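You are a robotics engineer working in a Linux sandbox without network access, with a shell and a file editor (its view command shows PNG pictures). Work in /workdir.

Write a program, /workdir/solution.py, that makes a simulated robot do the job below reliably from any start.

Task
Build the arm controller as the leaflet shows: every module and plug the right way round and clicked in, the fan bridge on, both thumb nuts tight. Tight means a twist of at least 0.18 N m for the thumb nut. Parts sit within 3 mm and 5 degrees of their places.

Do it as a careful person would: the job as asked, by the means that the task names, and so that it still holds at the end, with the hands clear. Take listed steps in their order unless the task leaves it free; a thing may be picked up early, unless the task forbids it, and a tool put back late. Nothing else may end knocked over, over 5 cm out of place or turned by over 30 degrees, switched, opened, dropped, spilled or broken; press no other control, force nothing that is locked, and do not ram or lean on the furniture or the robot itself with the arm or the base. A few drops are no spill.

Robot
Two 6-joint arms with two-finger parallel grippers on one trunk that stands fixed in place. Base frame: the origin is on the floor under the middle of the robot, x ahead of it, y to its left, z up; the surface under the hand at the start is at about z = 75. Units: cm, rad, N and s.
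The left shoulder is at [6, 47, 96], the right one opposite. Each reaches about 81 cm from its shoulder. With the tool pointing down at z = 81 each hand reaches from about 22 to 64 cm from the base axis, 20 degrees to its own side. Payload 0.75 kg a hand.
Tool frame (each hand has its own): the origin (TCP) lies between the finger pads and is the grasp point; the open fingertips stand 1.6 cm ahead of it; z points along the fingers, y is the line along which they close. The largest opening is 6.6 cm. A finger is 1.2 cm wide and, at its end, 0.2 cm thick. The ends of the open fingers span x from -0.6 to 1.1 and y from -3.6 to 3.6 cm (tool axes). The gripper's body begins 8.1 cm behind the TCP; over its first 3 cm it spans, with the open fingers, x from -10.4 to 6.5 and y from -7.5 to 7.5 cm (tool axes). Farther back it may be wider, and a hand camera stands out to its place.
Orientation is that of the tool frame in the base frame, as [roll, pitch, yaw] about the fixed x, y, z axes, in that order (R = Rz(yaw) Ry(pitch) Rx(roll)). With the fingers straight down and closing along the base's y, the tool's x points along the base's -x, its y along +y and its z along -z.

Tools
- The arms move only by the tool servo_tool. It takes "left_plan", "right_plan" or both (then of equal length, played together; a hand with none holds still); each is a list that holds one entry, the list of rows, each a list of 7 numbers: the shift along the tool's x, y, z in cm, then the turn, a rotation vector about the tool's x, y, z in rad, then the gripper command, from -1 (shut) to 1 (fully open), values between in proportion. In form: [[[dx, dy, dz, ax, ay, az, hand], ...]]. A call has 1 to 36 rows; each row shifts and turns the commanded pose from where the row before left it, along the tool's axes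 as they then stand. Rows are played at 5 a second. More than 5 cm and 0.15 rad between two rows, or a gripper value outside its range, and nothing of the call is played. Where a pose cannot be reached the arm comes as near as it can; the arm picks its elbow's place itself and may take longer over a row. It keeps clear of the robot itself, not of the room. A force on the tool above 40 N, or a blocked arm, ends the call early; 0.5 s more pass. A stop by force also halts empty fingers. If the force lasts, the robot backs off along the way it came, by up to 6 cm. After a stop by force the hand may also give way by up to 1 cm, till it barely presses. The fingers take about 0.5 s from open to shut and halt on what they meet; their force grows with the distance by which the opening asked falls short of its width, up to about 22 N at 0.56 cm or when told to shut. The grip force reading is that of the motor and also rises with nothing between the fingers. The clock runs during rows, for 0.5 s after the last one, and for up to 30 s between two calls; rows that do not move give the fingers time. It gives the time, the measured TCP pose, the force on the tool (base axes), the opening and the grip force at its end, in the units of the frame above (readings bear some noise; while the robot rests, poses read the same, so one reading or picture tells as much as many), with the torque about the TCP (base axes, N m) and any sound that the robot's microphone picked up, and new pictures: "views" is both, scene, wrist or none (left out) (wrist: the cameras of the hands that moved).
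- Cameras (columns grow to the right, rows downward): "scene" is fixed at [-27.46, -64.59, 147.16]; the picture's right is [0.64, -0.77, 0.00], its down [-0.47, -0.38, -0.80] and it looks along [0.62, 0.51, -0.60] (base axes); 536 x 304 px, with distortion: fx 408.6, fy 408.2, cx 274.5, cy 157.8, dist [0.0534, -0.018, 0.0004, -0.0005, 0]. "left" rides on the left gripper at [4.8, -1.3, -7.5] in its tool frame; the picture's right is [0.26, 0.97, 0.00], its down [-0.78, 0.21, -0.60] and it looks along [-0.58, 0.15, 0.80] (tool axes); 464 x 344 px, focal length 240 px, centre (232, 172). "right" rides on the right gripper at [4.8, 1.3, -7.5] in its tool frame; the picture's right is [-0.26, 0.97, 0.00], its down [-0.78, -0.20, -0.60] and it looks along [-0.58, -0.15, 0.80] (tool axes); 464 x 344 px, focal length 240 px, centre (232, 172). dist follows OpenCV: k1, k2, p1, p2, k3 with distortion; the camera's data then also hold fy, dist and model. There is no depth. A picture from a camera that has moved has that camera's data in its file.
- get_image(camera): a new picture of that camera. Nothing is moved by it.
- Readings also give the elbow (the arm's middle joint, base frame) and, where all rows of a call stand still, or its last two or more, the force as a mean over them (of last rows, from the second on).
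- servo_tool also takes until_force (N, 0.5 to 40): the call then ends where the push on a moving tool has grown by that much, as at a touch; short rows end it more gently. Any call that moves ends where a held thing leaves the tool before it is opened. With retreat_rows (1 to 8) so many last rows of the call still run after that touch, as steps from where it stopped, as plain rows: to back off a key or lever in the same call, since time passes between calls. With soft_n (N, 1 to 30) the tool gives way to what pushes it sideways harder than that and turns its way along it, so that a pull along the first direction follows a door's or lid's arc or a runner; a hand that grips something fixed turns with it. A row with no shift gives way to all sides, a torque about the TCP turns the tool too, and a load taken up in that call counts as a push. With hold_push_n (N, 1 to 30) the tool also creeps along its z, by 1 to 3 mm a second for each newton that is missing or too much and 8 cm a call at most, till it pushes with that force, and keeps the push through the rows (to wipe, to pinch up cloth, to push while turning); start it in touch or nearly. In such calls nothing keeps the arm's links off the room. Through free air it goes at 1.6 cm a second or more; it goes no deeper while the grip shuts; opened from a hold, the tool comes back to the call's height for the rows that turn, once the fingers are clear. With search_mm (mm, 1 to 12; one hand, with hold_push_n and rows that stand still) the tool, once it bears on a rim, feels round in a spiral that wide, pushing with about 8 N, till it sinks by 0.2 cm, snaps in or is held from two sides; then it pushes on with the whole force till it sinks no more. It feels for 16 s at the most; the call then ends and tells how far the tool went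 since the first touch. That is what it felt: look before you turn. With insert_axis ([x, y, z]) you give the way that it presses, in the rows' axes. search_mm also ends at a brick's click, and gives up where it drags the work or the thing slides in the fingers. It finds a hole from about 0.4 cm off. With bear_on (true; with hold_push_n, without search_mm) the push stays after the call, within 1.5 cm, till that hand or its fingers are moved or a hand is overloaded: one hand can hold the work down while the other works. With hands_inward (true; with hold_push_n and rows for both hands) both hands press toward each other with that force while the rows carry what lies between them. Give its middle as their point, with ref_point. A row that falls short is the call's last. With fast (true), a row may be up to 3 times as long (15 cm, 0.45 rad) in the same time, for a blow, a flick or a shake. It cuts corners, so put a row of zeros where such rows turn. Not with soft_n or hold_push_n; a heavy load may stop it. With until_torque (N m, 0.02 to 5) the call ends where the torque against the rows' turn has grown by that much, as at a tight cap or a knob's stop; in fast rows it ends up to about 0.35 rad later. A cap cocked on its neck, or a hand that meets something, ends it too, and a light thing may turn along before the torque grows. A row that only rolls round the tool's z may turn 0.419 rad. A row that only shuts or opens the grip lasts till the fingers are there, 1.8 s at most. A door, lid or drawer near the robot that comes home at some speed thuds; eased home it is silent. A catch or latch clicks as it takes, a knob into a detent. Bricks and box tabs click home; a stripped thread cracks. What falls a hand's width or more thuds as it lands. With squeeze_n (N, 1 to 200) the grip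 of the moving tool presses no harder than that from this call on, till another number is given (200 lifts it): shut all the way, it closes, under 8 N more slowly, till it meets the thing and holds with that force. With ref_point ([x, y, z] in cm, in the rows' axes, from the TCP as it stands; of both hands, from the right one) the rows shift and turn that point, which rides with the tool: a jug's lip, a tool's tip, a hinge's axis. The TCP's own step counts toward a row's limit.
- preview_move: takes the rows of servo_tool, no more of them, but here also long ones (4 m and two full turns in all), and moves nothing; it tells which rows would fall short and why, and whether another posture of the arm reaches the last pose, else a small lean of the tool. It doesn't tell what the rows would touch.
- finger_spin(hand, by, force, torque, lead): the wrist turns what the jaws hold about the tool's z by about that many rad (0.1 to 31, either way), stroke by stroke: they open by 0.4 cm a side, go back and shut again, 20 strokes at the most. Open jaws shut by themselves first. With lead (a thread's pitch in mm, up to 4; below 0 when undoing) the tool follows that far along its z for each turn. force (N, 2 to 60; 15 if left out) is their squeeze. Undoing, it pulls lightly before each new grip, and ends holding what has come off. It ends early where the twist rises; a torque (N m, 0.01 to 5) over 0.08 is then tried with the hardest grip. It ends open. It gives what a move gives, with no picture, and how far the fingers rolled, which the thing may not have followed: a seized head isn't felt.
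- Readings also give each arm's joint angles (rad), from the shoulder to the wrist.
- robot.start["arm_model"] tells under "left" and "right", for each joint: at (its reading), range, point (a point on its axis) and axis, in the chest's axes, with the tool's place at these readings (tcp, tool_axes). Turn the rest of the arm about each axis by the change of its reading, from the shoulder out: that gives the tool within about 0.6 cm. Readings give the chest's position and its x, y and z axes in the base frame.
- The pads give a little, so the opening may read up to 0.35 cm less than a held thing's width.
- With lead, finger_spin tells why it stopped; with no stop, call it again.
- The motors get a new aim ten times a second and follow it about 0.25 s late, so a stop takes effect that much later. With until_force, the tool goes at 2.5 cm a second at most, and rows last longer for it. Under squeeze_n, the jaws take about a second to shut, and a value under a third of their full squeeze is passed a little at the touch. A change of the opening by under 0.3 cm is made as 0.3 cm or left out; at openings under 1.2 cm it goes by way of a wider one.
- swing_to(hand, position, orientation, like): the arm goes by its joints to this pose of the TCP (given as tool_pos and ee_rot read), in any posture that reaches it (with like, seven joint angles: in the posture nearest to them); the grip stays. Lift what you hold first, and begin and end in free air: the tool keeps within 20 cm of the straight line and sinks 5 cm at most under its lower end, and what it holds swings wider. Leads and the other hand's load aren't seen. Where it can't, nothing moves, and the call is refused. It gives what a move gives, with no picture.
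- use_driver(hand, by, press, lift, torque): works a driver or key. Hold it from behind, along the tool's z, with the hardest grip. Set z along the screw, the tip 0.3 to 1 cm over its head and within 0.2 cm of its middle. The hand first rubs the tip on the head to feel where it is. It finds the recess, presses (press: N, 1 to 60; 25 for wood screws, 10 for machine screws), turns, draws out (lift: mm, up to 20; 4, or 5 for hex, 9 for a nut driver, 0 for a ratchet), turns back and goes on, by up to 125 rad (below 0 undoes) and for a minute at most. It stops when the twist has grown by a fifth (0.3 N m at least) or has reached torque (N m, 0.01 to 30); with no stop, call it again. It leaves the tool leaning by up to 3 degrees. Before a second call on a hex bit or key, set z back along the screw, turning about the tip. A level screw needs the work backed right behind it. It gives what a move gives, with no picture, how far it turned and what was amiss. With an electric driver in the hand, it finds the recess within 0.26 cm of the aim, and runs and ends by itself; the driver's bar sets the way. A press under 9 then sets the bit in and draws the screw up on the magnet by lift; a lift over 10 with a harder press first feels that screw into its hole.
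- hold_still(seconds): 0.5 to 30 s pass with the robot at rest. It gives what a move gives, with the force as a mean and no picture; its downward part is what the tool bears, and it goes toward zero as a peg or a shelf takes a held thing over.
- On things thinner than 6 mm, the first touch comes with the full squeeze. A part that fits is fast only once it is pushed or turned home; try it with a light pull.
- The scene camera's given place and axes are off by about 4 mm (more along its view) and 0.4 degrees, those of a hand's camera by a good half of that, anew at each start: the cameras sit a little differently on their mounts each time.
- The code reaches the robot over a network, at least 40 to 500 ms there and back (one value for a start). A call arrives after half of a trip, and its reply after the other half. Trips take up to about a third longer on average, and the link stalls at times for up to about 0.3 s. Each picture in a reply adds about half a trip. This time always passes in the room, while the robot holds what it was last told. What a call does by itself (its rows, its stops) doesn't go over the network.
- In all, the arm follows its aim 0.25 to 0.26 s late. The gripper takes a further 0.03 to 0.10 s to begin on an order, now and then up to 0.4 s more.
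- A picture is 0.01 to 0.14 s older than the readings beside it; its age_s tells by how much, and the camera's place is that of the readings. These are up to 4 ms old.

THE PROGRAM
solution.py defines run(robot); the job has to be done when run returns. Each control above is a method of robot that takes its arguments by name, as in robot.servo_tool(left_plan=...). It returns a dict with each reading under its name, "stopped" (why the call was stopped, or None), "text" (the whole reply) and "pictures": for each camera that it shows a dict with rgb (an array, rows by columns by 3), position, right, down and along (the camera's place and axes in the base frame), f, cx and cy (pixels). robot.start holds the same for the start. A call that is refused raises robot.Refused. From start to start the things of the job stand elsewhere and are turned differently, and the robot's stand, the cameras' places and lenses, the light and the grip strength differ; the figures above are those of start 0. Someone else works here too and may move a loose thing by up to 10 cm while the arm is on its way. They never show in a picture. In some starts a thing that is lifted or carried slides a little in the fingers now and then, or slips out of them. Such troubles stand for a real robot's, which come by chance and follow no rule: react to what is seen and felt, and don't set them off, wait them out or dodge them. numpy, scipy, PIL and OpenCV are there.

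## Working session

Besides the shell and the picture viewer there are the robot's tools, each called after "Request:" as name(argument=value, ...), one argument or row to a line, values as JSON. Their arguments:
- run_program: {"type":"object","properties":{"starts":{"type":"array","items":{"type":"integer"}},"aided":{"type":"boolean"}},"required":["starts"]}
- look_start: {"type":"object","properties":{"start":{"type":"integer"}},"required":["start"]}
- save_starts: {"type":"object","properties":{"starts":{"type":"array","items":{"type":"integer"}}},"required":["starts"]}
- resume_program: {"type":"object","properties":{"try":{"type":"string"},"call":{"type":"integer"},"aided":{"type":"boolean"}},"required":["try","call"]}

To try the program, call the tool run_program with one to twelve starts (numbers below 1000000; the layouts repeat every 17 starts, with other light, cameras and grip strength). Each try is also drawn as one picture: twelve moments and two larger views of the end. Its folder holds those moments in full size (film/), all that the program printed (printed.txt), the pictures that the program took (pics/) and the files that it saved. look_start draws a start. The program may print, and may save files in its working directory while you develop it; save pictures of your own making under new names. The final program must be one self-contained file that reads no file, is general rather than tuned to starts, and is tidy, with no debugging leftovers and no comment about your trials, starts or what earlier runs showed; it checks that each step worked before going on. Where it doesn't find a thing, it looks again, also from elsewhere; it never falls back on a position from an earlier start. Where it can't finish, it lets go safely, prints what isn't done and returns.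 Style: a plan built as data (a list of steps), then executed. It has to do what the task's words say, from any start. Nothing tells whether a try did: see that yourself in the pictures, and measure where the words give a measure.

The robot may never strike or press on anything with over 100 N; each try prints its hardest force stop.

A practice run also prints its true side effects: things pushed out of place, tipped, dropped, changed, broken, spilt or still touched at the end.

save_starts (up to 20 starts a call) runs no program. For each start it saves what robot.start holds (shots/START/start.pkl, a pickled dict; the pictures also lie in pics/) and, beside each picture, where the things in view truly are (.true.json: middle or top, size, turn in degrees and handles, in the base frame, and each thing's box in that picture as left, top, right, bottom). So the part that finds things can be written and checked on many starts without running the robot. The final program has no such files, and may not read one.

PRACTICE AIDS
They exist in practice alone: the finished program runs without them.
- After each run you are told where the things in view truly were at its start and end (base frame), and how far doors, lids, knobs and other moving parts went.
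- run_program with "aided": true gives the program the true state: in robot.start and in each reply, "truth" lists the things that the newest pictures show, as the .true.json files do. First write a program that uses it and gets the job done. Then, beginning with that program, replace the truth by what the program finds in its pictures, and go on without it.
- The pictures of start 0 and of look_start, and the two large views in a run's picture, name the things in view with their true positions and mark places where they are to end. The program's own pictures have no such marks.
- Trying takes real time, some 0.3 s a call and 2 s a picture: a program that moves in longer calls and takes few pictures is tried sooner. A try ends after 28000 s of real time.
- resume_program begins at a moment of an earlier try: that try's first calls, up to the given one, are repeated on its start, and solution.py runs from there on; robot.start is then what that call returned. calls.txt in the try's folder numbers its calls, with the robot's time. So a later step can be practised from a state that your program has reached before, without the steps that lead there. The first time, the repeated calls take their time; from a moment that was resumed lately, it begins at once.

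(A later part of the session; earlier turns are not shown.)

```bash
cd /workdir && cat src/f_arm.py src/h_grasp.py
```

```text
# ---------------------------------------------------------------- arms that learn where they truly are

FULL_OPENING = 6.6
TOUCH = 7.0                                       # N; the joints' friction alone reads less
FAULT_DOUBT = spreads(*[0.025] * 6, 0.01, 0.01, 0.15, 0.15, 0.5, *[0.08] * 3, *[0.005] * 3)
PLAY = spreads(0.07, 0.07, 0.05, 0.004, 0.004, 0.003)


class Setback(Exception):
    """Something did not go as planned; the step is taken up again from what can be seen."""


class Calibration:
    """A Kalman filter over the board's x, y and heading, the faults of both arms, and the ground's x, y and heading.

    An arm's faults are its joints' offsets, the sag of two joints, its stand's place and its camera's seat.
    The ground is where the board first lay; what lies loose keeps its place on it while the estimates improve.
    """

    FAULTS = {'left': slice(3, 20), 'right': slice(20, 37)}

    def __init__(self):
        self.state = np.zeros(40)
        self.doubt = block_diag(spreads(4, 4, 0.2), FAULT_DOUBT, FAULT_DOUBT, spreads(0, 0, 0))

    @property
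    def pose(self):
        return self.board_pose(self.state)

    @property
    def ground(self):
        return self.board_pose(self.state[37:])

    def pin_ground(self):
        order = np.r_[0:37, 0:3]
        self.state, self.doubt = self.state[order], self.doubt[np.ix_(order, order)]

    def place_board(self, position, yaw):
        self.state[:3] = *position[:2], yaw
        self.doubt[:3], self.doubt[:, :3] = 0, 0
        self.doubt[:3, :3] = spreads(3, 3, 0.15)

    def board_pose(self, state):
        return shift(state[0], state[1], TABLE + TRAY_FLOOR) @ turn(z=state[2])

    def true_pose(self, hand, read, state):
        faults, q = state[self.FAULTS[hand]], joint_angles(hand, read)
        lever = norm((read[:3, 3] - SHOULDER[hand])[:2]) / 50 - 1
        q += faults[:6] + (0, faults[6] * lever, faults[7] * np.cos(q[1] + q[2]), 0, 0, 0)
        return shift(*faults[8:11]) @ tool_pose(hand, q) @ from_vector(faults[11:])

    def on_board(self, arm, state):
        return inverse(self.board_pose(state)) @ self.true_pose(arm.name, arm.read, state)

    def expected_error(self, arm):
        """Covariance of the tool's pose on the board, in the tool's axes, and how that pose depends on the state."""
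        back = inverse(self.on_board(arm, self.state))
        slopes = np.stack([to_vector(back @ self.on_board(arm, self.state + 1e-5 * step)) * 1e5
                           for step in np.eye(len(self.state))], 1)
        return slopes @ self.doubt @ slopes.T + PLAY, slopes

    def learn(self, arm, seen, doubt_left):
        """Take in that a picture shows the tool at this pose on the board."""
        expected, slopes = self.expected_error(arm)
        gain = self.doubt @ slopes.T @ np.linalg.inv(expected)
        self.state = self.state + gain @ to_vector(inverse(self.on_board(arm, self.state)) @ seen)
        self.doubt = self.doubt + gain @ (doubt_left - expected) @ gain.T
        self.doubt[3:37, 3:37] += 2e-4 * block_diag(FAULT_DOUBT, FAULT_DOUBT)
        arm.slack = inverse(self.on_board(arm, self.state)) @ seen

    def board_was_touched(self, distance=0.2):
        self.doubt[:3, :3] += spreads(distance, distance, 0.075 * distance)


class HandView(View):
    """A view that knows the hand it was taken from."""

    def __init__(self, picture, arm):
        super().__init__(picture, arm.pose @ arm.mount, arm.gains)
        self.arm, self.width, self.shows_board = arm, arm.width, False

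    def fingers(self):
        return [Body(shape, self.pose @ inverse(self.arm.mount) @ shift(y=side * self.width / 2)) for side, shape in FINGERS.items()]


class Arm:
    def __init__(self, robot, name, calibration):
        self.robot, self.name, self.calibration = robot, name, calibration
        self.slack, self.load, self.clicked, self.parked = np.eye(4), None, False, False
        self.pops = []                            # where the fingertips were when a latch let go
        self.note(robot.start)
        self.opening, self.aim = self.width, self.read
        picture = robot.start['pictures'][name]
        axes = Rotation.from_matrix(np.stack([picture['right'], picture['down'], picture['along']], 1)).as_matrix()
        self.mount, self.gains = inverse(self.read) @ frame(picture['position'], axes), white_balance(picture['rgb'])
        self.mount = shift(*camera_offset([(View(picture, self.mount, self.gains), self.width)])) @ self.mount

    def note(self, reply):
        self.read = frame(reply[f'{self.name}_tool_pos'], Rotation.from_euler('xyz', reply[f'{self.name}_ee_rot']).as_matrix())
        self.width = reply[f'{self.name}_width']
        self.force = np.array(reply.get(f'{self.name}_mean force', reply[f'{self.name}_ft_force']))
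        self.twist = reply[f'{self.name}_ft_torque'][2]
        for line in reply['text'].splitlines():
            if line.startswith('heard'):
                self.clicked |= 'snap' in line or 'click' in line
                self.pops += [apply(self.pose, FINGERTIP)] * line.count('pop')

    @property
    def pose(self):
        return self.calibration.true_pose(self.name, self.read, self.calibration.state) @ self.slack

    @property
    def angles(self):
        return joint_angles(self.name, self.read)

    def reading_at(self, goal, rounds=4):
        read = goal
        for _ in range(rounds):
            read = read @ inverse(self.calibration.true_pose(self.name, read, self.calibration.state) @ self.slack) @ goal
        return read

    def angles_at(self, goal):
        """The joints' angles for a true pose; None if it is out of reach."""
        faults = self.calibration.state[Calibration.FAULTS[self.name]]
        q = joint_angles(self.name, shift(*-faults[8:11]) @ goal) - faults[:6]
        return q if (LOWEST_ANGLES < q).all() and (q < HIGHEST_ANGLES).all() else None

    def vantage(self, target, distance, roll, slope=-0.3):
        """How far the tool must lean, and its pose, for the camera to show target at this slope below its axis."""
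        sight = self.mount[:3, 3] + distance * self.mount[:3, :3] @ unit((0, slope, 1))
        axis = unit(np.cross((0, 0, -1), target - SHOULDER[self.name]))
        for lean in np.arange(0, 0.91, 0.1):
            pose = shift(*target) @ turn(*lean * axis) @ turn(z=roll) @ POINTING_DOWN @ shift(*-sight)
            q = self.angles_at(pose)
            if q is not None and q[2] > 0.8:
                return lean, pose
        return np.inf, None

    def picture(self):
        self.slack = np.eye(4)
        return HandView(self.robot.get_image(camera=self.name)['pictures'][self.name], self)

    def play(self, rows, **options):
        """Play rows with the jaws as last ordered; returns why they were stopped, if they were."""
        grip = float(np.clip(2 * self.opening / FULL_OPENING - 1, -1, 1))
        for first in range(0, len(rows), 36):
            plan = [[*map(float, row), grip] for row in rows[first:first + 36]]
            try:
                reply = self.robot.servo_tool(**{f'{self.name}_plan': [plan]}, **options)
            except self.robot.Refused as refusal:
                raise Setback(f'a move was refused: {refusal}') from refusal
            self.note(reply)
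            if self.load and self.width < 0.4:
                raise Setback(f'the {self.load.name} slipped out of the fingers')
            if reply['stopped']:
                self.aim = self.read
                return reply['stopped']
        return None

    def move(self, *goals, stride=3.0, straight=True):
        """Move through free air by way of these true poses."""
        aims = [self.read] + [self.reading_at(goal) for goal in goals]
        rows = [row for a, b in zip(aims, aims[1:]) for row in rows_along(path(self.name, a, b, stride, straight))]
        stopped = self.play(rows + [np.zeros(6)])
        self.aim = self.read
        if stopped:
            raise Setback(f'the {self.name} arm was stopped: {stopped}')

    def nudge(self, motion, still=1):
        """Add a small motion, in the tool's axes, to the command, which then may lie beyond what the tool touches."""
        self.aim = self.aim @ motion
        way = to_vector(motion)
        count = int(max(norm(way[:3]) / 0.4, norm(way[3:]) / 0.1)) + 1
        return self.play([way / count] * count + [np.zeros(6)] * still)

    def relax(self):
        """Take back all that the command lies beyond the tool."""
        self.nudge(inverse(self.aim) @ self.read, still=2)

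    def lean(self, force):
        """Add this force to the tool's push, by giving each joint the lead that its share of it takes."""
        q = self.angles
        levers = np.array([tool_pose(self.name, q + 1e-4 * step)[:3, 3] - tool_pose(self.name, q)[:3, 3] for step in np.eye(6)]) * 100
        return self.nudge(inverse(tool_pose(self.name, q)) @ tool_pose(self.name, q + levers @ force / JOINT_STIFFNESS), still=2)

    def jaws(self, opening):
        self.opening = min(opening, FULL_OPENING)
        self.play(np.zeros((3, 6)))

    def rise(self, height):
        """Go straight up; the shoulder's friction may take a second go."""
        goal = shift(z=height) @ self.pose
        for _ in range(3):
            if goal[2, 3] - self.pose[2, 3] < 0.4:
                break
            self.move(shift(z=0.6) @ goal, stride=2.0)

    def withdraw(self, start, height):
        """Rise to a height over the pose start, in small steps that keep the fingertips from straying sideways."""
        for _ in range(16):
            error = apply(start, FINGERTIP) - apply(self.pose, FINGERTIP)
            if error[2] < -height:
                break
            self.nudge(inverse(self.pose) @ shift(*0.8 * np.clip(error[:2], -0.4, 0.4), 0.33) @ self.pose)
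        self.aim = self.read

    def approach(self, goal):
        for _ in range(3):
            self.move(goal, stride=1.0)
            if norm((self.pose - goal)[:3, 3]) < 0.3:
                break

    def press(self, limit):
        """Lean on what the tool touches, giving way sideways, till it clicks or the push reaches limit."""
        for _ in range(int(limit / 2.5)):
            if self.clicked or self.force[2] >= limit:
                break
            self.lean((*np.clip(0.4 * self.force[:2], -2, 2), -4.0))

    def ease(self, goal, points, gate, depth, tolerance=0.055, guided=False):
        """Sink onto goal in small steps, with these points of the tool centred before they pass the height gate.

        Under the gate, a guided load is left to find its own way. It ends at a touch, a click or depth under goal.
        Returns the height that is left over goal.
        """
        targets = apply(goal, points)
        for step in range(60):
            errors = targets - apply(self.pose, points)
            error, yaw = errors.mean(0), heading(goal @ inverse(self.pose))
            height, centred = -error[2], np.linalg.norm(errors[:, :2], axis=1).max() < tolerance
            through = height < gate - 0.15
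            arrived = height < 0.07 - depth and (centred or through)
            if self.clicked or self.force[2] > TOUCH or arrived or (step > 45 and not through):
                break
            sink = np.clip(height + depth, 0, 0.2) if centred or through else np.clip(height - gate - 0.2, 0, 0.25)
            error, yaw = (error * 0, 0) if through and guided else (0.7 * np.clip(error, -0.4, 0.4), 0.6 * yaw)
            self.nudge(inverse(self.pose) @ frame(self.pose[:3, 3] + (*error[:2], -sink), about_z(yaw) @ self.pose[:3, :3]))
        return float((apply(self.pose, points) - targets)[:, 2].mean())

    def roll(self, angle, point, advance=0.0, **options):
        """Turn about the line along the tool's z through point, and follow that line by advance."""
        count = int(abs(angle) / 0.14) + 1
        stopped = self.play([[0, 0, advance / count, 0, 0, angle / count]] * count, ref_point=[*map(float, point)], **options)
        if not stopped:
            self.aim = self.aim @ shift(*point) @ turn(z=angle) @ shift(*-np.array(point)) @ shift(z=advance)
        return stopped

    def unroll(self, angle):
        """Roll the open hand quickly till its last joint has this angle."""
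        way = angle - self.angles[5]
        count = int(abs(way) / 0.4) + 1
        self.play([[0, 0, 0, 0, 0, way / count]] * count + [np.zeros(6)])
        self.aim = self.read

    def centre(self, goal, point):
        """Bring a point of the tool to where goal has it, in small steps."""
        for _ in range(10):
            error = apply(goal, point) - apply(self.pose, point)
            if norm(error[:2]) < 0.06 and abs(error[2]) < 0.15:
                break
            self.nudge(inverse(self.pose) @ shift(*0.7 * np.clip(error, -0.4, 0.4)) @ self.pose)
        self.aim = self.read

    def wring(self, point, reading):
        """Roll on in growing steps. Returns whether the twist, as a mean over three of them, came up to this reading."""
        twists = [0.0, 0.0]
        for step in np.linspace(0.05, 0.12, 8):
            self.roll(step, point)
            twists.append(self.twist)
            if np.mean(twists[-3:]) >= reading:
                return True
        return False


# ---------------------------------------------------------------- choosing a hand, a grip and a place

# A hold's grip is the tool's pose in the part's axes. A makeshift hold serves to move the part, never to fit it.
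Hold = namedtuple('Hold', 'arm grip width makeshift', defaults=[False])
Route = namedtuple('Route', 'strain part hold seat spot')
TILTS = (0.0, 0.12, -0.12, 0.24, -0.24, 0.36, -0.36, 0.47, -0.47)
STEEPEST = (-0.85, 0.58)                          # tilts at which the gripper's body still clears the floor
PICK_PLAY, NARROW_PLAY, RELEASE_PLAY = 1.5, 0.8, 1.2                      # how much wider than the part the jaws open
BOARD_MARKS = lattice((-5, -8, PCB_TOP), (5, 8, PCB_TOP), 2.0)
FERRY_STRAIN, OFF_TRAY_STRAIN, MAKESHIFT_STRAIN, RETRY_STRAIN = 6.0, 5.0, 6.0, 12.0


def upright_grips(part):
    tip = FINGERTIP if part.kind.symmetry else FINGERTIP * (0, 0, 1)
    return [(shift(*point) @ turn(z=np.radians(angle + flip)) @ POINTING_DOWN @ turn(y=tilt) @ shift(*-tip), width)
            for point, angle, width in part.kind.grips for flip in (0, 180) for tilt in TILTS]


def level_grips(part, middle, size, tilts):
    """Grips through a point of a part, however it lies, across each of its level axes; size holds the widths."""
    pose, lowest = part.pose, apply(part.pose, part.shape.points)[:, 2].min()
    axes = (pose if part.kind.symmetry else pose @ turn(z=np.arctan2(-pose[2, 0], pose[2, 1])))[:3, :3].T
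    for across, width in zip([*axes, *-axes], [*size, *size]):
        if abs(across[2]) < 0.5 and width < FULL_OPENING - 1:
            sideways = unit(np.cross(across, (0, 0, -1)))
            for tilt in tilts:
                tool = frame(middle, np.c_[sideways, across, np.cross(sideways, across)]) @ turn(y=tilt)
                depth = min(0.35, (middle[2] - lowest - 0.5) / -tool[2, 2])
                yield inverse(pose) @ tool @ shift(z=depth) @ shift(*-FINGERTIP), width


def waist_grips(part):
    return level_grips(part, apply(part.pose, part.shape.waist), part.shape.high - part.shape.low, (STEEPEST[1], 0.3, 0.0, -0.3))


def top_grips(part):
    """Shallow grips, for a part that lies too close to other things for the fingers to get down beside it."""
    pose, boxes = part.pose, part.shape.boxes
    tops = apply(pose, boxes.mean(1))[:, 2] + np.ptp(boxes, axis=1) @ np.abs(pose[2, :3]) / 2
    corners = boxes[tops > part.top - 0.5].reshape(-1, 3)
    middle = apply(pose, (corners.min(0) + corners.max(0)) / 2)
    return level_grips(part, np.r_[middle[:2], part.top - 0.3], np.ptp(corners, axis=0), (0.3, 0.0, -0.3))


def uprightness(pose):
    """Which way up a part comes to rest from this pose: 1 on its feet, 0 on a side, -1 on its head."""
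    return np.sign(pose[2, 2]) * (np.argmax(np.abs(pose[2, :3])) == 2)


def topple(part, pose):
    """The angle through which a part falls onto a face when it is let go in this pose."""
    up = pose[2, :3] if part.kind.symmetry else np.array([norm(pose[2, :2]), pose[2, 2]])
    return np.arccos(min(np.abs(up).max(), 1.0))


def best_posture(part, hold):
    """The pose, within the hand's tilts, in which to set a part down so that it comes to rest as upright as can be."""
    def badness(pose):
        too_tall = np.ptp(apply(pose, part.shape.points)[:, 2]) > 4.2
        return 1.8 * topple(part, pose) - uprightness(pose) + 3 * too_tall

    poses = [POINTING_DOWN @ turn(y=tilt) @ inverse(hold.grip) for tilt in np.linspace(*STEEPEST, 72)]
    return part.shape.resting(min(poses, key=badness))


class Planner:
    """Weighs the ways to handle one part among the other things as they now lie."""

    def __init__(self, bench, part):
        self.bench, self.part = bench, part
        self.relief, self.others = bench.relief(0.8, [part]), bench.things([part])
        choices = [upright_grips, waist_grips, top_grips] if part.upright else [waist_grips, top_grips]
        self.holds = [Hold(arm, grip, width, grips is not choices[0])
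                      for grips in choices for grip, width in grips(part) for arm in bench.arms]

    def strain(self, hold, pose, play):
        """How awkward it is to hold the part at this pose: by stretch, tilt, crowding and reaching past the tray's ends."""
        tool = pose @ hold.grip
        q, palm = hold.arm.angles_at(tool), apply(tool, PALM_POINTS)
        if q is None or self.relief.headroom(palm) < 0.3:
            return np.inf
        fingers = apply(tool, open_fingers(hold.width + play))
        low = fingers[fingers[:, 2] < FLOOR + 8]
        room = min([gap(low, thing) for thing in self.others if norm((thing.middle - tool[:3, 3])[:2]) < thing.shape.radius + 8]
                   + [np.linalg.norm(np.maximum(fingers[:, ::2] - PLATFORM, 0), axis=1).min()])
        excesses = [(1.0 - q[2]) / 0.3, slant(tool @ POINTING_DOWN) / 0.3, (0.5 - room) / 0.1, self.bench.overhang(palm) - 0.5]
        return float((np.maximum(excesses, 0) ** 2).sum()) if room > 0.03 and excesses[3] < 5.5 else np.inf

    def pick(self, hold):
        """The strain of taking the part as it lies, and how much wider than it the jaws should open."""
        pose = self.part.pose
        failures = sum((np.abs(offset(pose @ hold.grip, tool)) < (0.8, 0.4, 0.2)).all() for tool in self.bench.holds_tried)
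        extra = hold.arm.parked + MAKESHIFT_STRAIN * hold.makeshift + RETRY_STRAIN * failures
        return min((extra + self.strain(hold, pose, play) + 8 * (PICK_PLAY - play), play) for play in (PICK_PLAY, NARROW_PLAY))

    def seat_strain(self, hold, seat):
        """Strain at a seat on the board, where the camera should see the board and a nut needs room to roll."""
        board, is_nut = self.bench.board.pose, not self.part.kind.symmetry
        tool = board @ seat @ hold.grip
        roll = joint_angles(hold.arm.name, tool)[5]
        if hold.makeshift or is_nut and (slant(tool @ POINTING_DOWN) > 0.05 or roll > 0.5):
            return np.inf
        x, y, z = apply(inverse(tool @ hold.arm.mount) @ board, BOARD_MARKS).T
        in_sight = ((np.abs(x) < 0.9 * z) & (y > -0.7 * z) & (y < -0.2 * z)).sum()
        return self.strain(hold, board @ seat, RELEASE_PLAY) + 4 * np.exp(-in_sight / 5) + 0.2 * (roll + np.pi) * is_nut

    def free_spots(self, postures, spacing):
        """Pairs of a detour and a pose where the part may be laid down, on the tray or just in front of it."""
        bench, shape = self.bench, self.part.shape
        places = apply(bench.tray.pose, lattice((-15, -21, 0), (15, 21, 0), spacing))
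        in_front = (PLATFORM[0] + 8 < places[:, 0]) & (places[:, 0] < bench.tray.pose[0, 3])
        for posture in postures:
            ground = self.relief.under(places[:, None] + apply(posture, lattice(shape.low - 0.3, shape.high + 0.3, 1.0)))
            on_tray, on_table = (np.abs(ground - height).max(1) < 0.05 for height in (FLOOR, TABLE))
            for place, free, inside in zip(places, on_tray | (on_table & in_front), on_tray):
                if free:
                    spot = shift(*place[:2], FLOOR if inside else TABLE) @ posture
                    yield OFF_TRAY_STRAIN * (not inside) + 0.05 * norm(to_vector(inverse(self.part.pose) @ spot) * (1, 1, 1, 5, 5, 5)), spot

    def any_way_round(self, posture):
        return self.free_spots([turn(z=yaw) @ posture for yaw in np.arange(8) * np.pi / 4], 3.0)

    def put_aside(self, hold):
        """The best route by which this hold lays the part down, as upright as can be."""
        posture = best_posture(self.part, hold)
        unsteadiness = 2 * apply(posture, self.part.shape.middle)[2] + (topple(self.part, posture) / 0.07) ** 2
        routes = [Route(detour + unsteadiness + self.strain(hold, spot, RELEASE_PLAY), self.part, hold, None, spot)
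                  for detour, spot in self.any_way_round(posture)]
        return min(routes, key=lambda route: route.strain, default=Route(np.inf, self.part, hold, None, None))

    def onward(self, hold, seats):
        """What this hold can do: bring an upright part to a seat, or turn a tumbled one toward its feet."""
        if self.part.upright:
            return min((Route(self.seat_strain(hold, seat), self.part, hold, seat, None) for seat in seats),
                       key=lambda route: route.strain)
        if uprightness(best_posture(self.part, hold)) > min(uprightness(self.part.pose), 0):
            return self.put_aside(hold)
        return Route(np.inf, self.part, hold, None, None)

    def cheapest(self, strains, spot, play, limit):
        """The hold, if any, whose strain so far and at this spot add up to the least under limit; and that sum."""
        choice = None
        for i in np.argsort(strains):
            if strains[i] >= limit:
                break
            total = strains[i] + self.strain(self.holds[i], spot, play)
            if total < limit:
                limit, choice = total, self.holds[i]
        return limit, choice

    def best_route(self, seats):
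        """The best way onward: at once, or first to a spot where the part is taken anew."""
        part = self.part
        picks = np.array([self.pick(hold)[0] for hold in self.holds])
        routes = [self.onward(hold, seats) for hold in self.holds]
        ends = np.array([route.strain + MAKESHIFT_STRAIN * route.hold.makeshift for route in routes])
        if not np.isfinite(picks).any() or not np.isfinite(ends).any():
            return Route(np.inf, part, None, None, None)
        best = routes[np.argmin(picks + ends)]._replace(strain=(picks + ends).min())
        if best.strain > picks.min() + ends.min() + FERRY_STRAIN:
            spots = (self.free_spots([turn(z=heading(self.bench.board.pose))], 1.5) if part.upright
                     else self.any_way_round(part.shape.resting(part.pose)))
            for detour, spot in spots:
                rest, second = self.cheapest(ends + detour + FERRY_STRAIN, spot, PICK_PLAY, best.strain - picks.min())
                total, first = self.cheapest(picks + rest, spot, RELEASE_PLAY, best.strain if second else 0)
                if first:
                    best = Route(total, part, first, None, spot)
        return best
```

```bash
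cd /workdir && cat src/d_vision.py src/c_models.py
```

```text
# ---------------------------------------------------------------- vision: draw the models, compare, correct

SOFTNESS, COARSE = 0.65, 1.2                      # blur in pixels: of a lens, and for coarse searches
Body = namedtuple('Body', 'shape pose')
Fit = namedtuple('Fit', 'motion doubt agreement')


def blur(image, sigma):
    return cv2.GaussianBlur(image, (0, 0), sigma, borderType=cv2.BORDER_REPLICATE)


def grow(mask, radius):
    return cv2.dilate(mask.astype(np.uint8), np.ones((2 * radius + 1,) * 2, np.uint8)) > 0


def sample(image, pixels):
    pixels = np.ascontiguousarray(pixels[:, None], np.float32)
    return cv2.remap(image, pixels, None, cv2.INTER_CUBIC, borderMode=cv2.BORDER_REPLICATE)[:, 0]


def edge_band(image, sigma):
    return blur(image, sigma) - blur(image, 2 * sigma + 1.5)


def contrast(image):
    root = np.sqrt(image + 8)
    return blur(root, COARSE) - blur(root, 4 * COARSE)


def white_balance(rgb):
    """The gains that give the table, which is the bright grey that fills most of a picture, its usual colour."""
    colours = blur(rgb.astype(np.float32), 1.5).reshape(-1, 3) + 1
    colours = colours[colours.mean(1) >= np.median(colours.mean(1))]
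    hues, grey = np.log(colours / colours.mean(1, keepdims=True)), np.zeros(3)
    for reach in (0.3, 0.2, 0.12, 0.08):
        distances = np.linalg.norm(hues - grey, axis=1)
        alike = distances <= max(reach, distances.min())
        grey = np.median(hues[alike], 0)
    return np.float32(TABLE_GREY / np.median(colours[alike], 0))


class View:
    """A picture of a hand camera with the pose that the camera is believed to have had."""

    def __init__(self, picture, pose, gains=1.0):
        self.image = picture['rgb'].astype(np.float32) * gains
        self.focal, self.centre = picture['f'], np.array([picture['cx'], picture['cy']]) - 0.5
        self.size = np.array(self.image.shape[1::-1])
        self.pose, self.contrast = pose, contrast(self.image)

    def project(self, points):
        local = apply(inverse(self.pose), points)
        return self.focal * local[..., :2] / np.maximum(local[..., 2:], 0.5) + self.centre

    def flow(self, origin, motion, points):
        """How the pixels of points, given in the axes of origin, change with the six parts of a motion there."""
        here, *near = (self.project(apply(origin @ from_vector(motion + step), points)) for step in 1e-4 * np.eye(7, 6, -1))
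        return (np.stack(near, -1) - here[..., None]) * 1e4

    def rays(self, pixels):
        flat = (np.asarray(pixels, float) - self.centre) / self.focal
        return np.concatenate([flat, np.ones_like(flat[..., :1])], -1) @ self.pose[:3, :3].T

    def on_plane(self, pixels, height):
        rays = self.rays(pixels)
        return self.pose[:3, 3] + rays * (height - self.pose[2, 3]) / np.minimum(rays[..., 2:], -1e-3)

    def window(self, bodies, margin):
        """The part of the picture round these bodies, as (low corner, high corner); None if out of sight."""
        pixels = np.vstack([self.project(apply(body.pose, body.shape.points)) for body in bodies])
        low = np.maximum(pixels.min(0) - margin, 0).astype(int)
        high = np.minimum(pixels.max(0) + margin, self.size).astype(int)
        return (low, high) if (high - low).min() > margin + 4 else None

    def crop(self, window):
        (u0, v0), (u1, v1) = window
        return self.image[v0:v1, u0:u1]


class Drawing:
    """The bodies as a view would show them in a window, finer than its pixels."""

    def __init__(self, view, bodies, window, fine=2):
        low, high = window
        self.window, self.fine = window, fine
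        self.width, self.height = high - low
        xs, ys = (((np.arange(n * fine) + 0.5) / fine - 0.5 + low[i] - view.centre[i]).astype(np.float32)
                  / np.float32(view.focal) for i, n in enumerate(high - low))
        near = np.zeros((len(ys), len(xs)), np.float32)
        label = np.zeros(near.shape, np.int16)
        shades, self.owners = [np.zeros((1, 3))], [None]
        to_camera = inverse(view.pose)
        for body in bodies:
            if self._draw(body.shape, to_camera @ body.pose, len(self.owners), xs, ys, near, label):
                shades.append(body.shape.shades(body.pose))
                self.owners += [body] * len(shades[-1])
        self.shades = np.vstack(shades).astype(np.float32)
        count = self.width * self.height
        cells = label.reshape(self.height, fine, self.width, fine).transpose(0, 2, 1, 3).reshape(count, -1)
        self.cover = sparse.csr_matrix((np.full(cells.size, fine ** -2, np.float32), cells.ravel(),
                                        np.arange(count + 1) * fine ** 2), shape=(count, len(self.shades)))
        self.known = (cells.min(1) > 0).reshape(self.height, self.width)
        self.label, self.near = label[fine // 2::fine, fine // 2::fine], near[fine // 2::fine, fine // 2::fine]

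    @staticmethod
    def _draw(shape, pose, first, xs, ys, near, label):
        points = apply(pose, shape.points)
        flat = points[:, :2] / np.maximum(points[:, 2:], 1e-3)
        columns, rows = np.searchsorted(xs, flat[:, 0]), np.searchsorted(ys, flat[:, 1])
        if columns.min() == columns.max() or rows.min() == rows.max():
            return False
        normals = shape.normals @ pose[:3, :3].T
        offsets = (normals * points[shape.anchors]).sum(1)
        for face in np.flatnonzero(offsets < -1e-3):
            ring = shape.faces[face]
            c0, c1, r0, r1 = columns[ring].min(), columns[ring].max(), rows[ring].min(), rows[ring].max()
            if c0 == c1 or r0 == r1:
                continue
            x, y = xs[c0:c1], ys[r0:r1, None]
            p, q = points[ring].T, points[np.roll(ring, 1)].T
            a, b, c = p[1] * q[2] - p[2] * q[1], p[2] * q[0] - p[0] * q[2], p[0] * q[1] - p[1] * q[0]
            limits = (-(b * y + c) / np.where(a == 0, 1e-12, a)).astype(np.float32)
            inside = ((x >= limits[:, a >= 0].max(1, keepdims=True, initial=-9))
                      & (x <= limits[:, a < 0].min(1, keepdims=True, initial=9)))
            slope = (normals[face] / offsets[face]).astype(np.float32)
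            nearness = slope[0] * x + (slope[1] * y + slope[2])
            inside &= nearness > near[r0:r1, c0:c1]
            np.copyto(near[r0:r1, c0:c1], nearness, where=inside)
            label[r0:r1, c0:c1][inside] = first + shape.shade_of[face] if shape.shade_of[face] >= 0 else 0
        return True

    def mask(self, bodies):
        return np.array([any(owner is body for body in bodies) for owner in self.owners])[self.label]

    def paint(self, shades):
        return (self.cover @ shades).reshape(self.height, self.width, 3)

    def best_shades(self, image, softness, stiffness):
        """The shades that best explain the image, held near the usual ones by stiffness."""
        usable = (~grow(~self.known, 2)).astype(np.float32)[..., None]
        areas = (self.cover.T @ usable.ravel())[:, None]
        gain = ((image * usable).sum((0, 1)) + 1) / ((self.paint(self.shades) * usable).sum((0, 1)) + 1)
        usual = self.shades * np.clip(gain, 0.5, 1.8).astype(np.float32)
        shades = usual.copy()
        for _ in range(8):
            rest = blur((image - blur(self.paint(shades), softness)) * usable, softness)
            shades += 1.4 * (self.cover.T @ rest.reshape(-1, 3) + stiffness * (usual - shades)) / (areas + stiffness)
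        return shades


def align(view, others, movers, origin, doubt, total, scales):
    """Move the movers as one rigid thing, beginning with the motion total, till their drawing lies on the picture.

    The motion is counted along and about the axes of origin; doubt is the covariance expected of those six.
    The fit holds the motion, the covariance that is left and how well the edges agree (0 to 1).
    """
    spread = np.linalg.cholesky(doubt + 1e-12 * np.eye(6))
    for scale in scales:
        motion = origin @ from_vector(total) @ inverse(origin)
        moved = [Body(body.shape, motion @ body.pose) for body in movers]
        window = view.window(moved, int(6 + 4 * scale))
        if window is None:
            return Fit(np.eye(4), doubt, 0.0)
        drawing = Drawing(view, others + moved, window, 2 if scale > 1 or np.prod(window[1] - window[0]) > 30000 else 3)
        image = view.crop(window)
        model = blur(drawing.paint(drawing.best_shades(image, SOFTNESS, 6.0 * scale ** 3)), SOFTNESS)
        hidden = grow(~drawing.known, 2)
        model[hidden] = image[hidden]
        seen, wanted = edge_band(image, scale), edge_band(model, scale)
        slopes = np.stack([cv2.Scharr(wanted, -1, 1, 0), cv2.Scharr(wanted, -1, 0, 1)], -1) / 32
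        strength = blur((slopes ** 2).sum((2, 3)), scale + 0.5)
        kernel = np.ones((2 * int(1.5 + scale) + 1,) * 2, np.uint8)
        own = drawing.mask(moved)
        own_near = cv2.dilate(drawing.near * own, kernel)
        chosen = ((own_near > cv2.dilate(drawing.near * ~own, kernel)) & ~grow(hidden, int(scale))
                  & (strength > (1.5 / scale) ** 2))
        chosen[:2], chosen[-2:], chosen[:, :2], chosen[:, -2:] = False, False, False, False
        rows, columns = np.nonzero(chosen)
        if len(rows) < 40:
            return Fit(np.eye(4), doubt, 0.0)
        stride = len(rows) // 12000 + 1
        rows, columns = rows[::stride], columns[::stride]
        pixels = np.c_[columns, rows] + window[0]
        points = view.pose[:3, 3] + view.rays(pixels) / own_near[rows, columns, None]
        points = apply(inverse(motion @ origin), points)
        flow = view.flow(origin, total, points) @ spread
        noise = np.sqrt((1.5 / scale) ** 2 + (0.35 * scale) ** 2 * strength[rows, columns])[:, None]
        jacobian = (slopes[rows, columns] @ flow / noise[..., None]).reshape(-1, 6)
        wanted = wanted[rows, columns] / noise
        for _ in range(8):
            found = sample(seen, view.project(apply(origin @ from_vector(total), points)) - window[0]) / noise
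            errors = found - wanted
            weights = np.repeat(1 / (1 + (errors ** 2).sum(1) / 3), 3) * stride / (250 * scale)
            covariance = np.linalg.inv(jacobian.T @ (jacobian * weights[:, None]) + np.eye(6))
            total = total - spread @ covariance @ (jacobian.T @ (weights * errors.ravel()) + np.linalg.solve(spread, total))
    found = np.clip(found, -4, 4)
    return Fit(origin @ from_vector(total) @ inverse(origin), spread @ covariance @ spread.T,
               float((found * wanted).sum() / (norm(found) * norm(wanted) + 1e-9)))


def matches(view, others, movers, reach, halo=3):
    """How well the movers, drawn in their usual colours, match the picture at each shift up to reach pixels."""
    window = view.window(movers, halo + 3)
    drawing = window and Drawing(view, others + movers, window, 1)
    mask = window and (grow(drawing.mask(movers), halo) & ~grow(~drawing.known, 2)).astype(np.float32)
    if not window or mask.sum() < 60:
        return np.zeros((2 * reach + 1,) * 2)
    known = drawing.known.astype(np.float32)[..., None]
    model = drawing.paint(drawing.shades)
    model = contrast(np.where(known > 0, model, blur(model * known, 3) / (blur(known, 3)[..., None] + 1e-3))) * mask[..., None]
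    area = cv2.copyMakeBorder(view.contrast, *[reach] * 4, cv2.BORDER_CONSTANT)
    area = area[window[0][1]:window[1][1] + 2 * reach, window[0][0]:window[1][0] + 2 * reach]
    energy = np.maximum(cv2.matchTemplate((area ** 2).sum(2), mask, cv2.TM_CCORR), 0)
    return cv2.matchTemplate(area, model, cv2.TM_CCORR) / np.sqrt((energy + 0.02 * mask.sum()) * (model ** 2).sum() + 1e-6)


def search(view, others, movers, origin, doubt):
    """The likeliest motion among those that only shift the movers in the picture, and how well they then match."""
    window = view.window(movers, 0)
    if window is None:
        return np.zeros(6), 0.0
    middle = view.on_plane(np.mean(window, 0), apply(movers[0].pose, movers[0].shape.middle)[2])
    flow = view.flow(origin, np.zeros(6), apply(inverse(origin), middle))
    scatter = flow @ doubt @ flow.T + np.eye(2)
    reach = int(min(3 * np.sqrt(np.linalg.eigvalsh(scatter)[1]), 90))
    shifts = np.mgrid[-reach:reach + 1, -reach:reach + 1][::-1].reshape(2, -1)
    scores = matches(view, others, movers, reach).ravel()
    best = np.argmax(scores - 0.01 * (shifts * np.linalg.solve(scatter, shifts)).sum(0))
    return doubt @ flow.T @ np.linalg.solve(scatter, shifts[:, best]), float(scores[best])


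def locate(view, others, movers, origin, doubt, scales=(2.0, 1.2, 0.7, 0.7)):
    return align(view, others, movers, origin, doubt, search(view, others, movers, origin, doubt)[0], scales)


def tint(colours):
    """The mean hue of some colours, as a point whose distance from grey is their saturation."""
    red, green, blue = colours.T
    return (np.stack([red - green, (red + green) / 2 - blue]) / (colours.mean(1) + 10)).mean(1)


def appraise(view, others, body):
    """The share of a body that is in plain sight, and how far its tint is from what glare could make of the usual one."""
    window = view.window([body], 2)
    if window is None:
        return 0.0, 0.0
    drawing = Drawing(view, others + [body], window, 1)
    own = drawing.mask([body])
    whole = cv2.contourArea(cv2.convexHull(view.project(apply(body.pose, body.shape.points)).astype(np.float32)))
    inner = ~grow(~own, 1)
    if inner.sum() < 10:
        return 0.0, 0.0
    seen, usual = tint(view.crop(window)[inner]), tint(drawing.paint(drawing.shades)[inner])
    return own.sum() / whole, norm(seen - usual * np.clip(seen @ usual / (usual @ usual + 1e-6), 0.35, 1.3))


def oddness(view, bodies, window=None):
    """How much each pixel differs from the drawing, in hue more than in brightness; and that drawing."""
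    window = window or (np.zeros(2, int), view.size)
    drawing, image = Drawing(view, bodies, window, 1), view.crop(window)
    model = blur(drawing.paint(drawing.best_shades(image, SOFTNESS, 50.0)), SOFTNESS)
    gap = (np.sqrt(image + 8) - np.sqrt(np.maximum(model, 0) + 8)) * ~grow(~drawing.known, 3)[..., None]
    gap -= 0.6 * gap.mean(2, keepdims=True)
    return np.linalg.norm(blur(gap, 1.0), axis=2), drawing


def explained(view, others, body):
    """The share of the oddness at a body's place that goes when it is drawn there."""
    window = view.window([body], 16)
    if window is None:
        return 0.0
    before, (after, drawing) = oddness(view, others, window)[0], oddness(view, others + [body], window)
    own = drawing.mask([body])
    return max(float(1 - (after[own].sum() + 1) / (before[own].sum() + 1)), -0.2)


def oddest_point(scenes, points):
    """That one of some points which looks oddest in all these pairs of a view and the known things in it."""
    oddities = 0.0
    for view, bodies in scenes:
        width = 0.6 * view.focal / norm(points.mean(0) - view.pose[:3, 3])
        oddities += np.log(sample(blur(np.minimum(oddness(view, bodies)[0], 4), width), view.project(points)) + 0.3)
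    return points[np.argmax(oddities / len(scenes) - 0.01 * ((points - points.mean(0))[:, :2] ** 2).sum(1))]


def odd_spots(view, bodies):
    """The pixels round which the picture differs most from the drawing, the oddest first."""
    odd, drawing = oddness(view, bodies)
    odd = blur(odd, 4.0) * ~grow(~drawing.known, 3)
    rows, columns = np.nonzero((odd >= cv2.dilate(odd, np.ones((15, 15), np.uint8))) & (odd > 1.5))
    return np.c_[columns, rows][np.argsort(-odd[rows, columns])]


def camera_offset(views):
    """How far a camera lies from its given place on the hand, by the fingers' outlines in (view, opening) pairs."""
    offset = np.zeros(3)
    greys = [blur(view.image.mean(2), 0.7) for view, _ in views]
    for reach in (22, 16, 10, 6, 3, 2):
        steps = np.arange(-reach, reach + 0.1, 0.25)
        slopes, gaps = [], []
        for (view, opening), grey in zip(views, greys):
            for side in (-1, 1):
                edges = (FINGER_EDGES + (0, opening / 2, 0)) * (1, side, 1) - offset
                inside = view.project(edges.mean((0, 1)))
                for edge, count in zip(edges, (5, 24, 24)):
                    points = np.linspace(*edge, count)
                    pixels = view.project(points)
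                    normal = (pixels[-1] - pixels[0])[::-1] * (-1, 1)
                    normal *= np.sign(normal @ (pixels[0] - inside)) / norm(normal)
                    line = (pixels[:, None] + steps[:, None] * normal).reshape(-1, 2)
                    rise = 4 * np.gradient(sample(grey, line).reshape(count, -1), axis=1)
                    rise *= sample(grey, line - 2 * normal).reshape(count, -1) < 75
                    clear = rise.max(1) > 10
                    gaps.append(steps[rise.argmax(1)][clear])
                    slopes.append(np.stack([(view.project(points - 0.01 * axis) - pixels) @ normal / 0.01
                                            for axis in np.eye(3)], 1)[clear])
        slopes, gaps, change = np.vstack(slopes), np.concatenate(gaps), np.zeros(3)
        for _ in range(10):
            weighted = slopes.T / np.sqrt(1 + ((gaps - slopes @ change) / 0.5) ** 2)
            change = np.linalg.solve(weighted @ slopes + 4 * np.eye(3), weighted @ gaps - 4 * offset)
        offset += change
    return offset


# ---------------------------------------------------------------- the kit
# Each thing's origin is the middle of its underside; its axes are the board's once it is in place:
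# x from the drivers toward the processor, y toward the BASE socket.

BLACK, DARK, STEEL = (22, 22, 25), (48, 48, 52), (175, 175, 178)
TABLE_GREY, TRAY_BLUE, BOARD_GREEN = (165, 162, 165), (90, 145, 178), (42, 100, 68)
PCB_TOP, SOCKET_TOP, POST_TOP, STUD_TOP = 1.72, 2.14, 4.66, 6.0
PCB_SIZE, TRAY_SIZE = np.array([11.04, 17.36]), np.array([20.9, 49.9])
TABLE, TRAY_FLOOR = 75.0, 0.4

SOCKETS = {                                       # middle and size of the opening
    'processor': (2.625, 3.62, 2.14, 4.97),
    'regulator': (2.63, -2.21, 1.96, 3.15),
    'relay': (3.64, -6.61, 1.35, 1.72),
    'BASE': (-2.50, 5.435, 1.94, 1.555),
    'LIFT': (-2.50, 1.715, 1.94, 1.555),
    'GRIP': (-2.50, -2.00, 1.94, 1.555),
    'inner terminal': (-0.80, -5.62, 1.14, 2.05),
    'outer terminal': (-4.30, -6.21, 1.14, 2.05),
}
STUDS = {'first stud': (0.83, 7.835), 'second stud': (0.83, -7.835)}


def board_shape():
    solids = [box((85, 85, 95), 0, 0, 12, 18.4, 0.2, 1.12, 0.15), box(BOARD_GREEN, 0, 0, *PCB_SIZE, PCB_TOP - 0.16, PCB_TOP)]
    solids += [cylinder(STEEL, x, y, 0.24, PCB_TOP, PCB_TOP + 0.005, 12) for x in (-5.09, 5.09) for y in (-8.12, 8.12)]
    for socket in SOCKETS.values():
        solids += walls(DARK, *socket, 0.135, PCB_TOP, SOCKET_TOP)
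    for i, (x, y) in enumerate(STUDS.values()):
        solids += [cylinder((45, 70 + i, 20), x, y, 0.57, PCB_TOP, POST_TOP, 6, np.pi / 6),
                   cylinder((150, 125 + i, 35), x, y, 0.57, POST_TOP, POST_TOP + 0.005, 6, np.pi / 6),
                   cylinder((150, 150 + i, 150), x, y, 0.27, POST_TOP, STUD_TOP, 12)]
    lettering = [(4.8, 3.75, 7.3), (-4.45, 5.6, 2.3), (-4.45, 1.8, 2.3), (-4.45, -1.95, 2.3)]
    return Shape(solids + [box(None, x, y, 0.6, length, PCB_TOP, PCB_TOP + 0.003) for x, y, length in lettering])


def tray_shape():
    inner = TRAY_SIZE - 0.64
    return Shape([box(TRAY_BLUE, 0, 0, *inner, TRAY_FLOOR - 0.01, TRAY_FLOOR), box(TABLE_GREY, 0, 0, 70, 100, -0.01, 0)]
                 + walls((80, 135, 170), 0, 0, *inner, 0.32, 0, 0.98))


def processor_shape():
    return Shape([box(DARK, 0, 0, 1.9, 4.7, 0, 0.8), box((90, 45, 125), 0, 0, 2.42, 5.19, 0.8, 0.94),
                  box(STEEL, 0, -0.19, 1.98, 2.38, 0.94, 1.88), box((176, 176, 178), 0, -2.085, 0.86, 0.73, 0.94, 1.28),
                  box(DARK, 0.3, 1.8, 0.76, 0.76, 0.94, 1.13), box((180, 175, 170), -0.7, 1.9, 0.35, 0.49, 0.94, 1.2)])


def regulator_shape():
    return Shape([box(DARK, 0, 0, 1.7, 2.9, 0, 0.8), box((35, 55, 130), 0, 0, 2.23, 3.4, 0.8, 0.92),
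                  box((65, 65, 70), 0, 0.7, 1.29, 1.31, 0.92, 1.82, 0.12)]
                 + [cylinder(STEEL, x, -0.895, 0.4, 0.92, 1.9) for x in (-0.495, 0.495)])


def relay_shape():
    return Shape([box(DARK, 0, 0, 1.08, 1.45, 0, 0.75), box((225, 135, 40), 0, 0, 1.57, 1.965, 0.75, 2.35)])


def driver_shape(colour):
    fin, bed = tuple(0.95 * np.array(colour)), tuple(0.5 * np.array(colour))
    return Shape([box(DARK, 0, 0, 1.65, 1.35, 0, 0.8), box(colour, 0, 0, 2.2, 1.81, 0.8, 0.94),
                  box(bed, 0.305, 0, 1.385, 1.38, 0.94, 1.23), box(DARK, -0.73, 0.4, 0.29, 0.375, 0.94, 1.13),
                  cylinder(STEEL, -0.75, -0.4, 0.21, 0.94, 1.15, 12)]
                 + [box(fin, 0.305, 0.313 * i, 1.385, 0.128, 1.23, 2.2) for i in range(-2, 3)])


def plug_shape():
    poles = (-0.75, -0.25, 0.25, 0.75)
    return Shape([box((35, 120, 65), 0, 0, 0.9, 1.75, 0, 0.76), box((60, 165, 95), 0, 0, 1.36, 2.16, 0.76, 2.2)]
                 + [cylinder(STEEL, 0.21, y, 0.185, 2.2, 2.205, 12) for y in poles]
                 + [box(BLACK, -0.68, y, 0.02, 0.295, 1.09, 1.51) for y in poles])


def bridge_shape():
    return Shape([box((30, 135, 215), 0, 0, 4.4, 18.0, 0, 0.36), box(DARK, 0, 0, 3.97, 3.94, 0.36, 1.56, 0.2),
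                  cylinder((30, 30, 36), 0, 0, 1.865, 1.56, 1.562, 24), cylinder((70, 70, 76), 0, 0, 0.71, 1.56, 1.564)]
                 + [cylinder((35, 75, 110), 0, y, 0.37, 0.36, 0.365) for y in (-7.84, 7.84)])


def nut_shape():
    top = [((175, 138, 45), 1.305), ((145, 105, 22), 1.245), ((175, 138, 46), 0.385), (BLACK, 0.335)]
    underside = [((110, 80, 20), 0.75), ((165, 130, 40), 0.69), (BLACK, 0.335)]
    return Shape([cylinder((165, 130, 45), 0, 0, 1.305, 0.42, 1.35, 32), cylinder((160, 125, 30), 0, 0, 0.75, 0.01, 0.42)]
                 + [cylinder(colour, 0, 0, radius, 1.35, 1.353 + 0.003 * i, 32) for i, (colour, radius) in enumerate(top)]
                 + [cylinder(colour, 0, 0, radius, 0.006 - 0.003 * i, 0.01) for i, (colour, radius) in enumerate(underside)],
                 sheen=(65, 90, 55))


# A grip is the fingertips' place on the part, the heading of the line across the jaws and the part's width there.
# Symmetry tells how often a part looks the same in a full turn; 0 is round.
Kind = namedtuple('Kind', 'name count symmetry shape grips')
DRIVER_GRIPS = [((0.3, 0, 1.2), 0, 1.4)]
KIT = [
    Kind('processor', 1, 1, processor_shape(), [((0, -0.19, 1.15), 90, 2.0)]),
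    Kind('regulator', 1, 1, regulator_shape(), [((0, 0.55, 1.15), 90, 1.4)]),
    Kind('relay', 1, 2, relay_shape(), [((0, 0, 1.2), 0, 2.0), ((0, 0, 1.2), 90, 1.6)]),
    Kind('red driver', 1, 1, driver_shape((160, 35, 35)), DRIVER_GRIPS),
    Kind('yellow driver', 1, 1, driver_shape((185, 150, 35)), DRIVER_GRIPS),
    Kind('white driver', 1, 1, driver_shape((175, 175, 180)), DRIVER_GRIPS),
    Kind('terminal plug', 2, 1, plug_shape(), [((0, 0, 1.2), 0, 2.2), ((0, 0, 1.2), 90, 1.4)]),
    Kind('fan bridge', 1, 2, bridge_shape(), [((0, 0, 0.7), 0, 4.0), ((0, 0, 0.7), 90, 4.0)]),
    Kind('thumb nut', 2, 0, nut_shape(), [((0, 0, 0.45), angle, 2.6) for angle in (0, 45, 90, 135)]),
]


def postures(kind, lean=(0, 0)):
    """For each face that a part can lie on, the upright one first, its poses at enough headings."""
    faces = [turn(), turn(x=np.pi), turn(y=np.pi / 2), turn(x=np.pi / 2), turn(y=-np.pi / 2), turn(x=-np.pi / 2)]
    steps = 4 * int(np.ceil(1.75 * kind.shape.radius))
    for i, face in enumerate(faces[:(3, 6, 4)[kind.symmetry]]):
        count = steps if i > 1 or any(lean) else steps // kind.symmetry if kind.symmetry else 1
        if np.ptp(apply(face, kind.shape.points)[:, 2]) < 4:
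            yield [kind.shape.resting(turn(z=2 * np.pi * step / steps) @ turn(*lean) @ face) for step in range(count)]


def finger_shape(side):
    """A finger and its carrier in the tool's axes, with the jaws shut."""
    def section(z, x0, x1, y0, y1):
        return np.array([(x1, y1, z), (x0, y1, z), (x0, y0, z), (x1, y0, z)])

    carrier = np.array([(1.9, -3.8), (2.45, -4.2), (2.75, -4.8), (2.7, -5.4), (2.2, -6.0), (2.1, -8.1), (-1.5, -8.1), (-1.5, -3.8)])
    solids = [(section(-6.0, -2.8, 2.32, 0.7, 3.55), section(1.5, -0.13, 0.82, 0, 0.3)),
              (np.insert(carrier, 1, 3.6, 1), np.insert(carrier, 1, 0.6, 1))]
    return Shape([(None, (a * [1, side, 1])[::side], (b * [1, side, 1])[::side]) for a, b in solids])


BARE_FLOOR = Shape([box(TRAY_BLUE, 0, 0, 100, 100, -0.01, 0)])
FINGERS = {side: finger_shape(side) for side in (-1, 1)}
FINGERTIP = np.array([0.35, 0.0, 1.5])
PALM_POINTS = np.vstack([lattice((-10.4, -7.5, -7.8), (6.5, 7.5, -7.8), 1.5), cylinder(None, 0, 0, 4.5, -20, -20, 8)[1]])
FINGER_EDGES = np.array([[(0.58, 0, 1.496), (0.06, 0, 1.506)],
                         [(-0.258, 0.035, 1.148), (-1.576, 0.392, -2.549)],
                         [(0.865, 0.407, 1.253), (1.362, 1.468, -1.2)]])


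def finger_points(finger):
    shank = np.linspace(finger.points[4:8], finger.points[:4], 20)
    return np.vstack([*shank, *(shank + np.roll(shank, 1, 1)) / 2, finger.points[8:]])


FINGER_POINTS = {side: finger_points(finger) for side, finger in FINGERS.items()}


def open_fingers(opening):
    """Points on the outside of both fingers, in the tool's axes."""
    return np.vstack([points + (0, side * opening / 2, 0) for side, points in FINGER_POINTS.items()])
```

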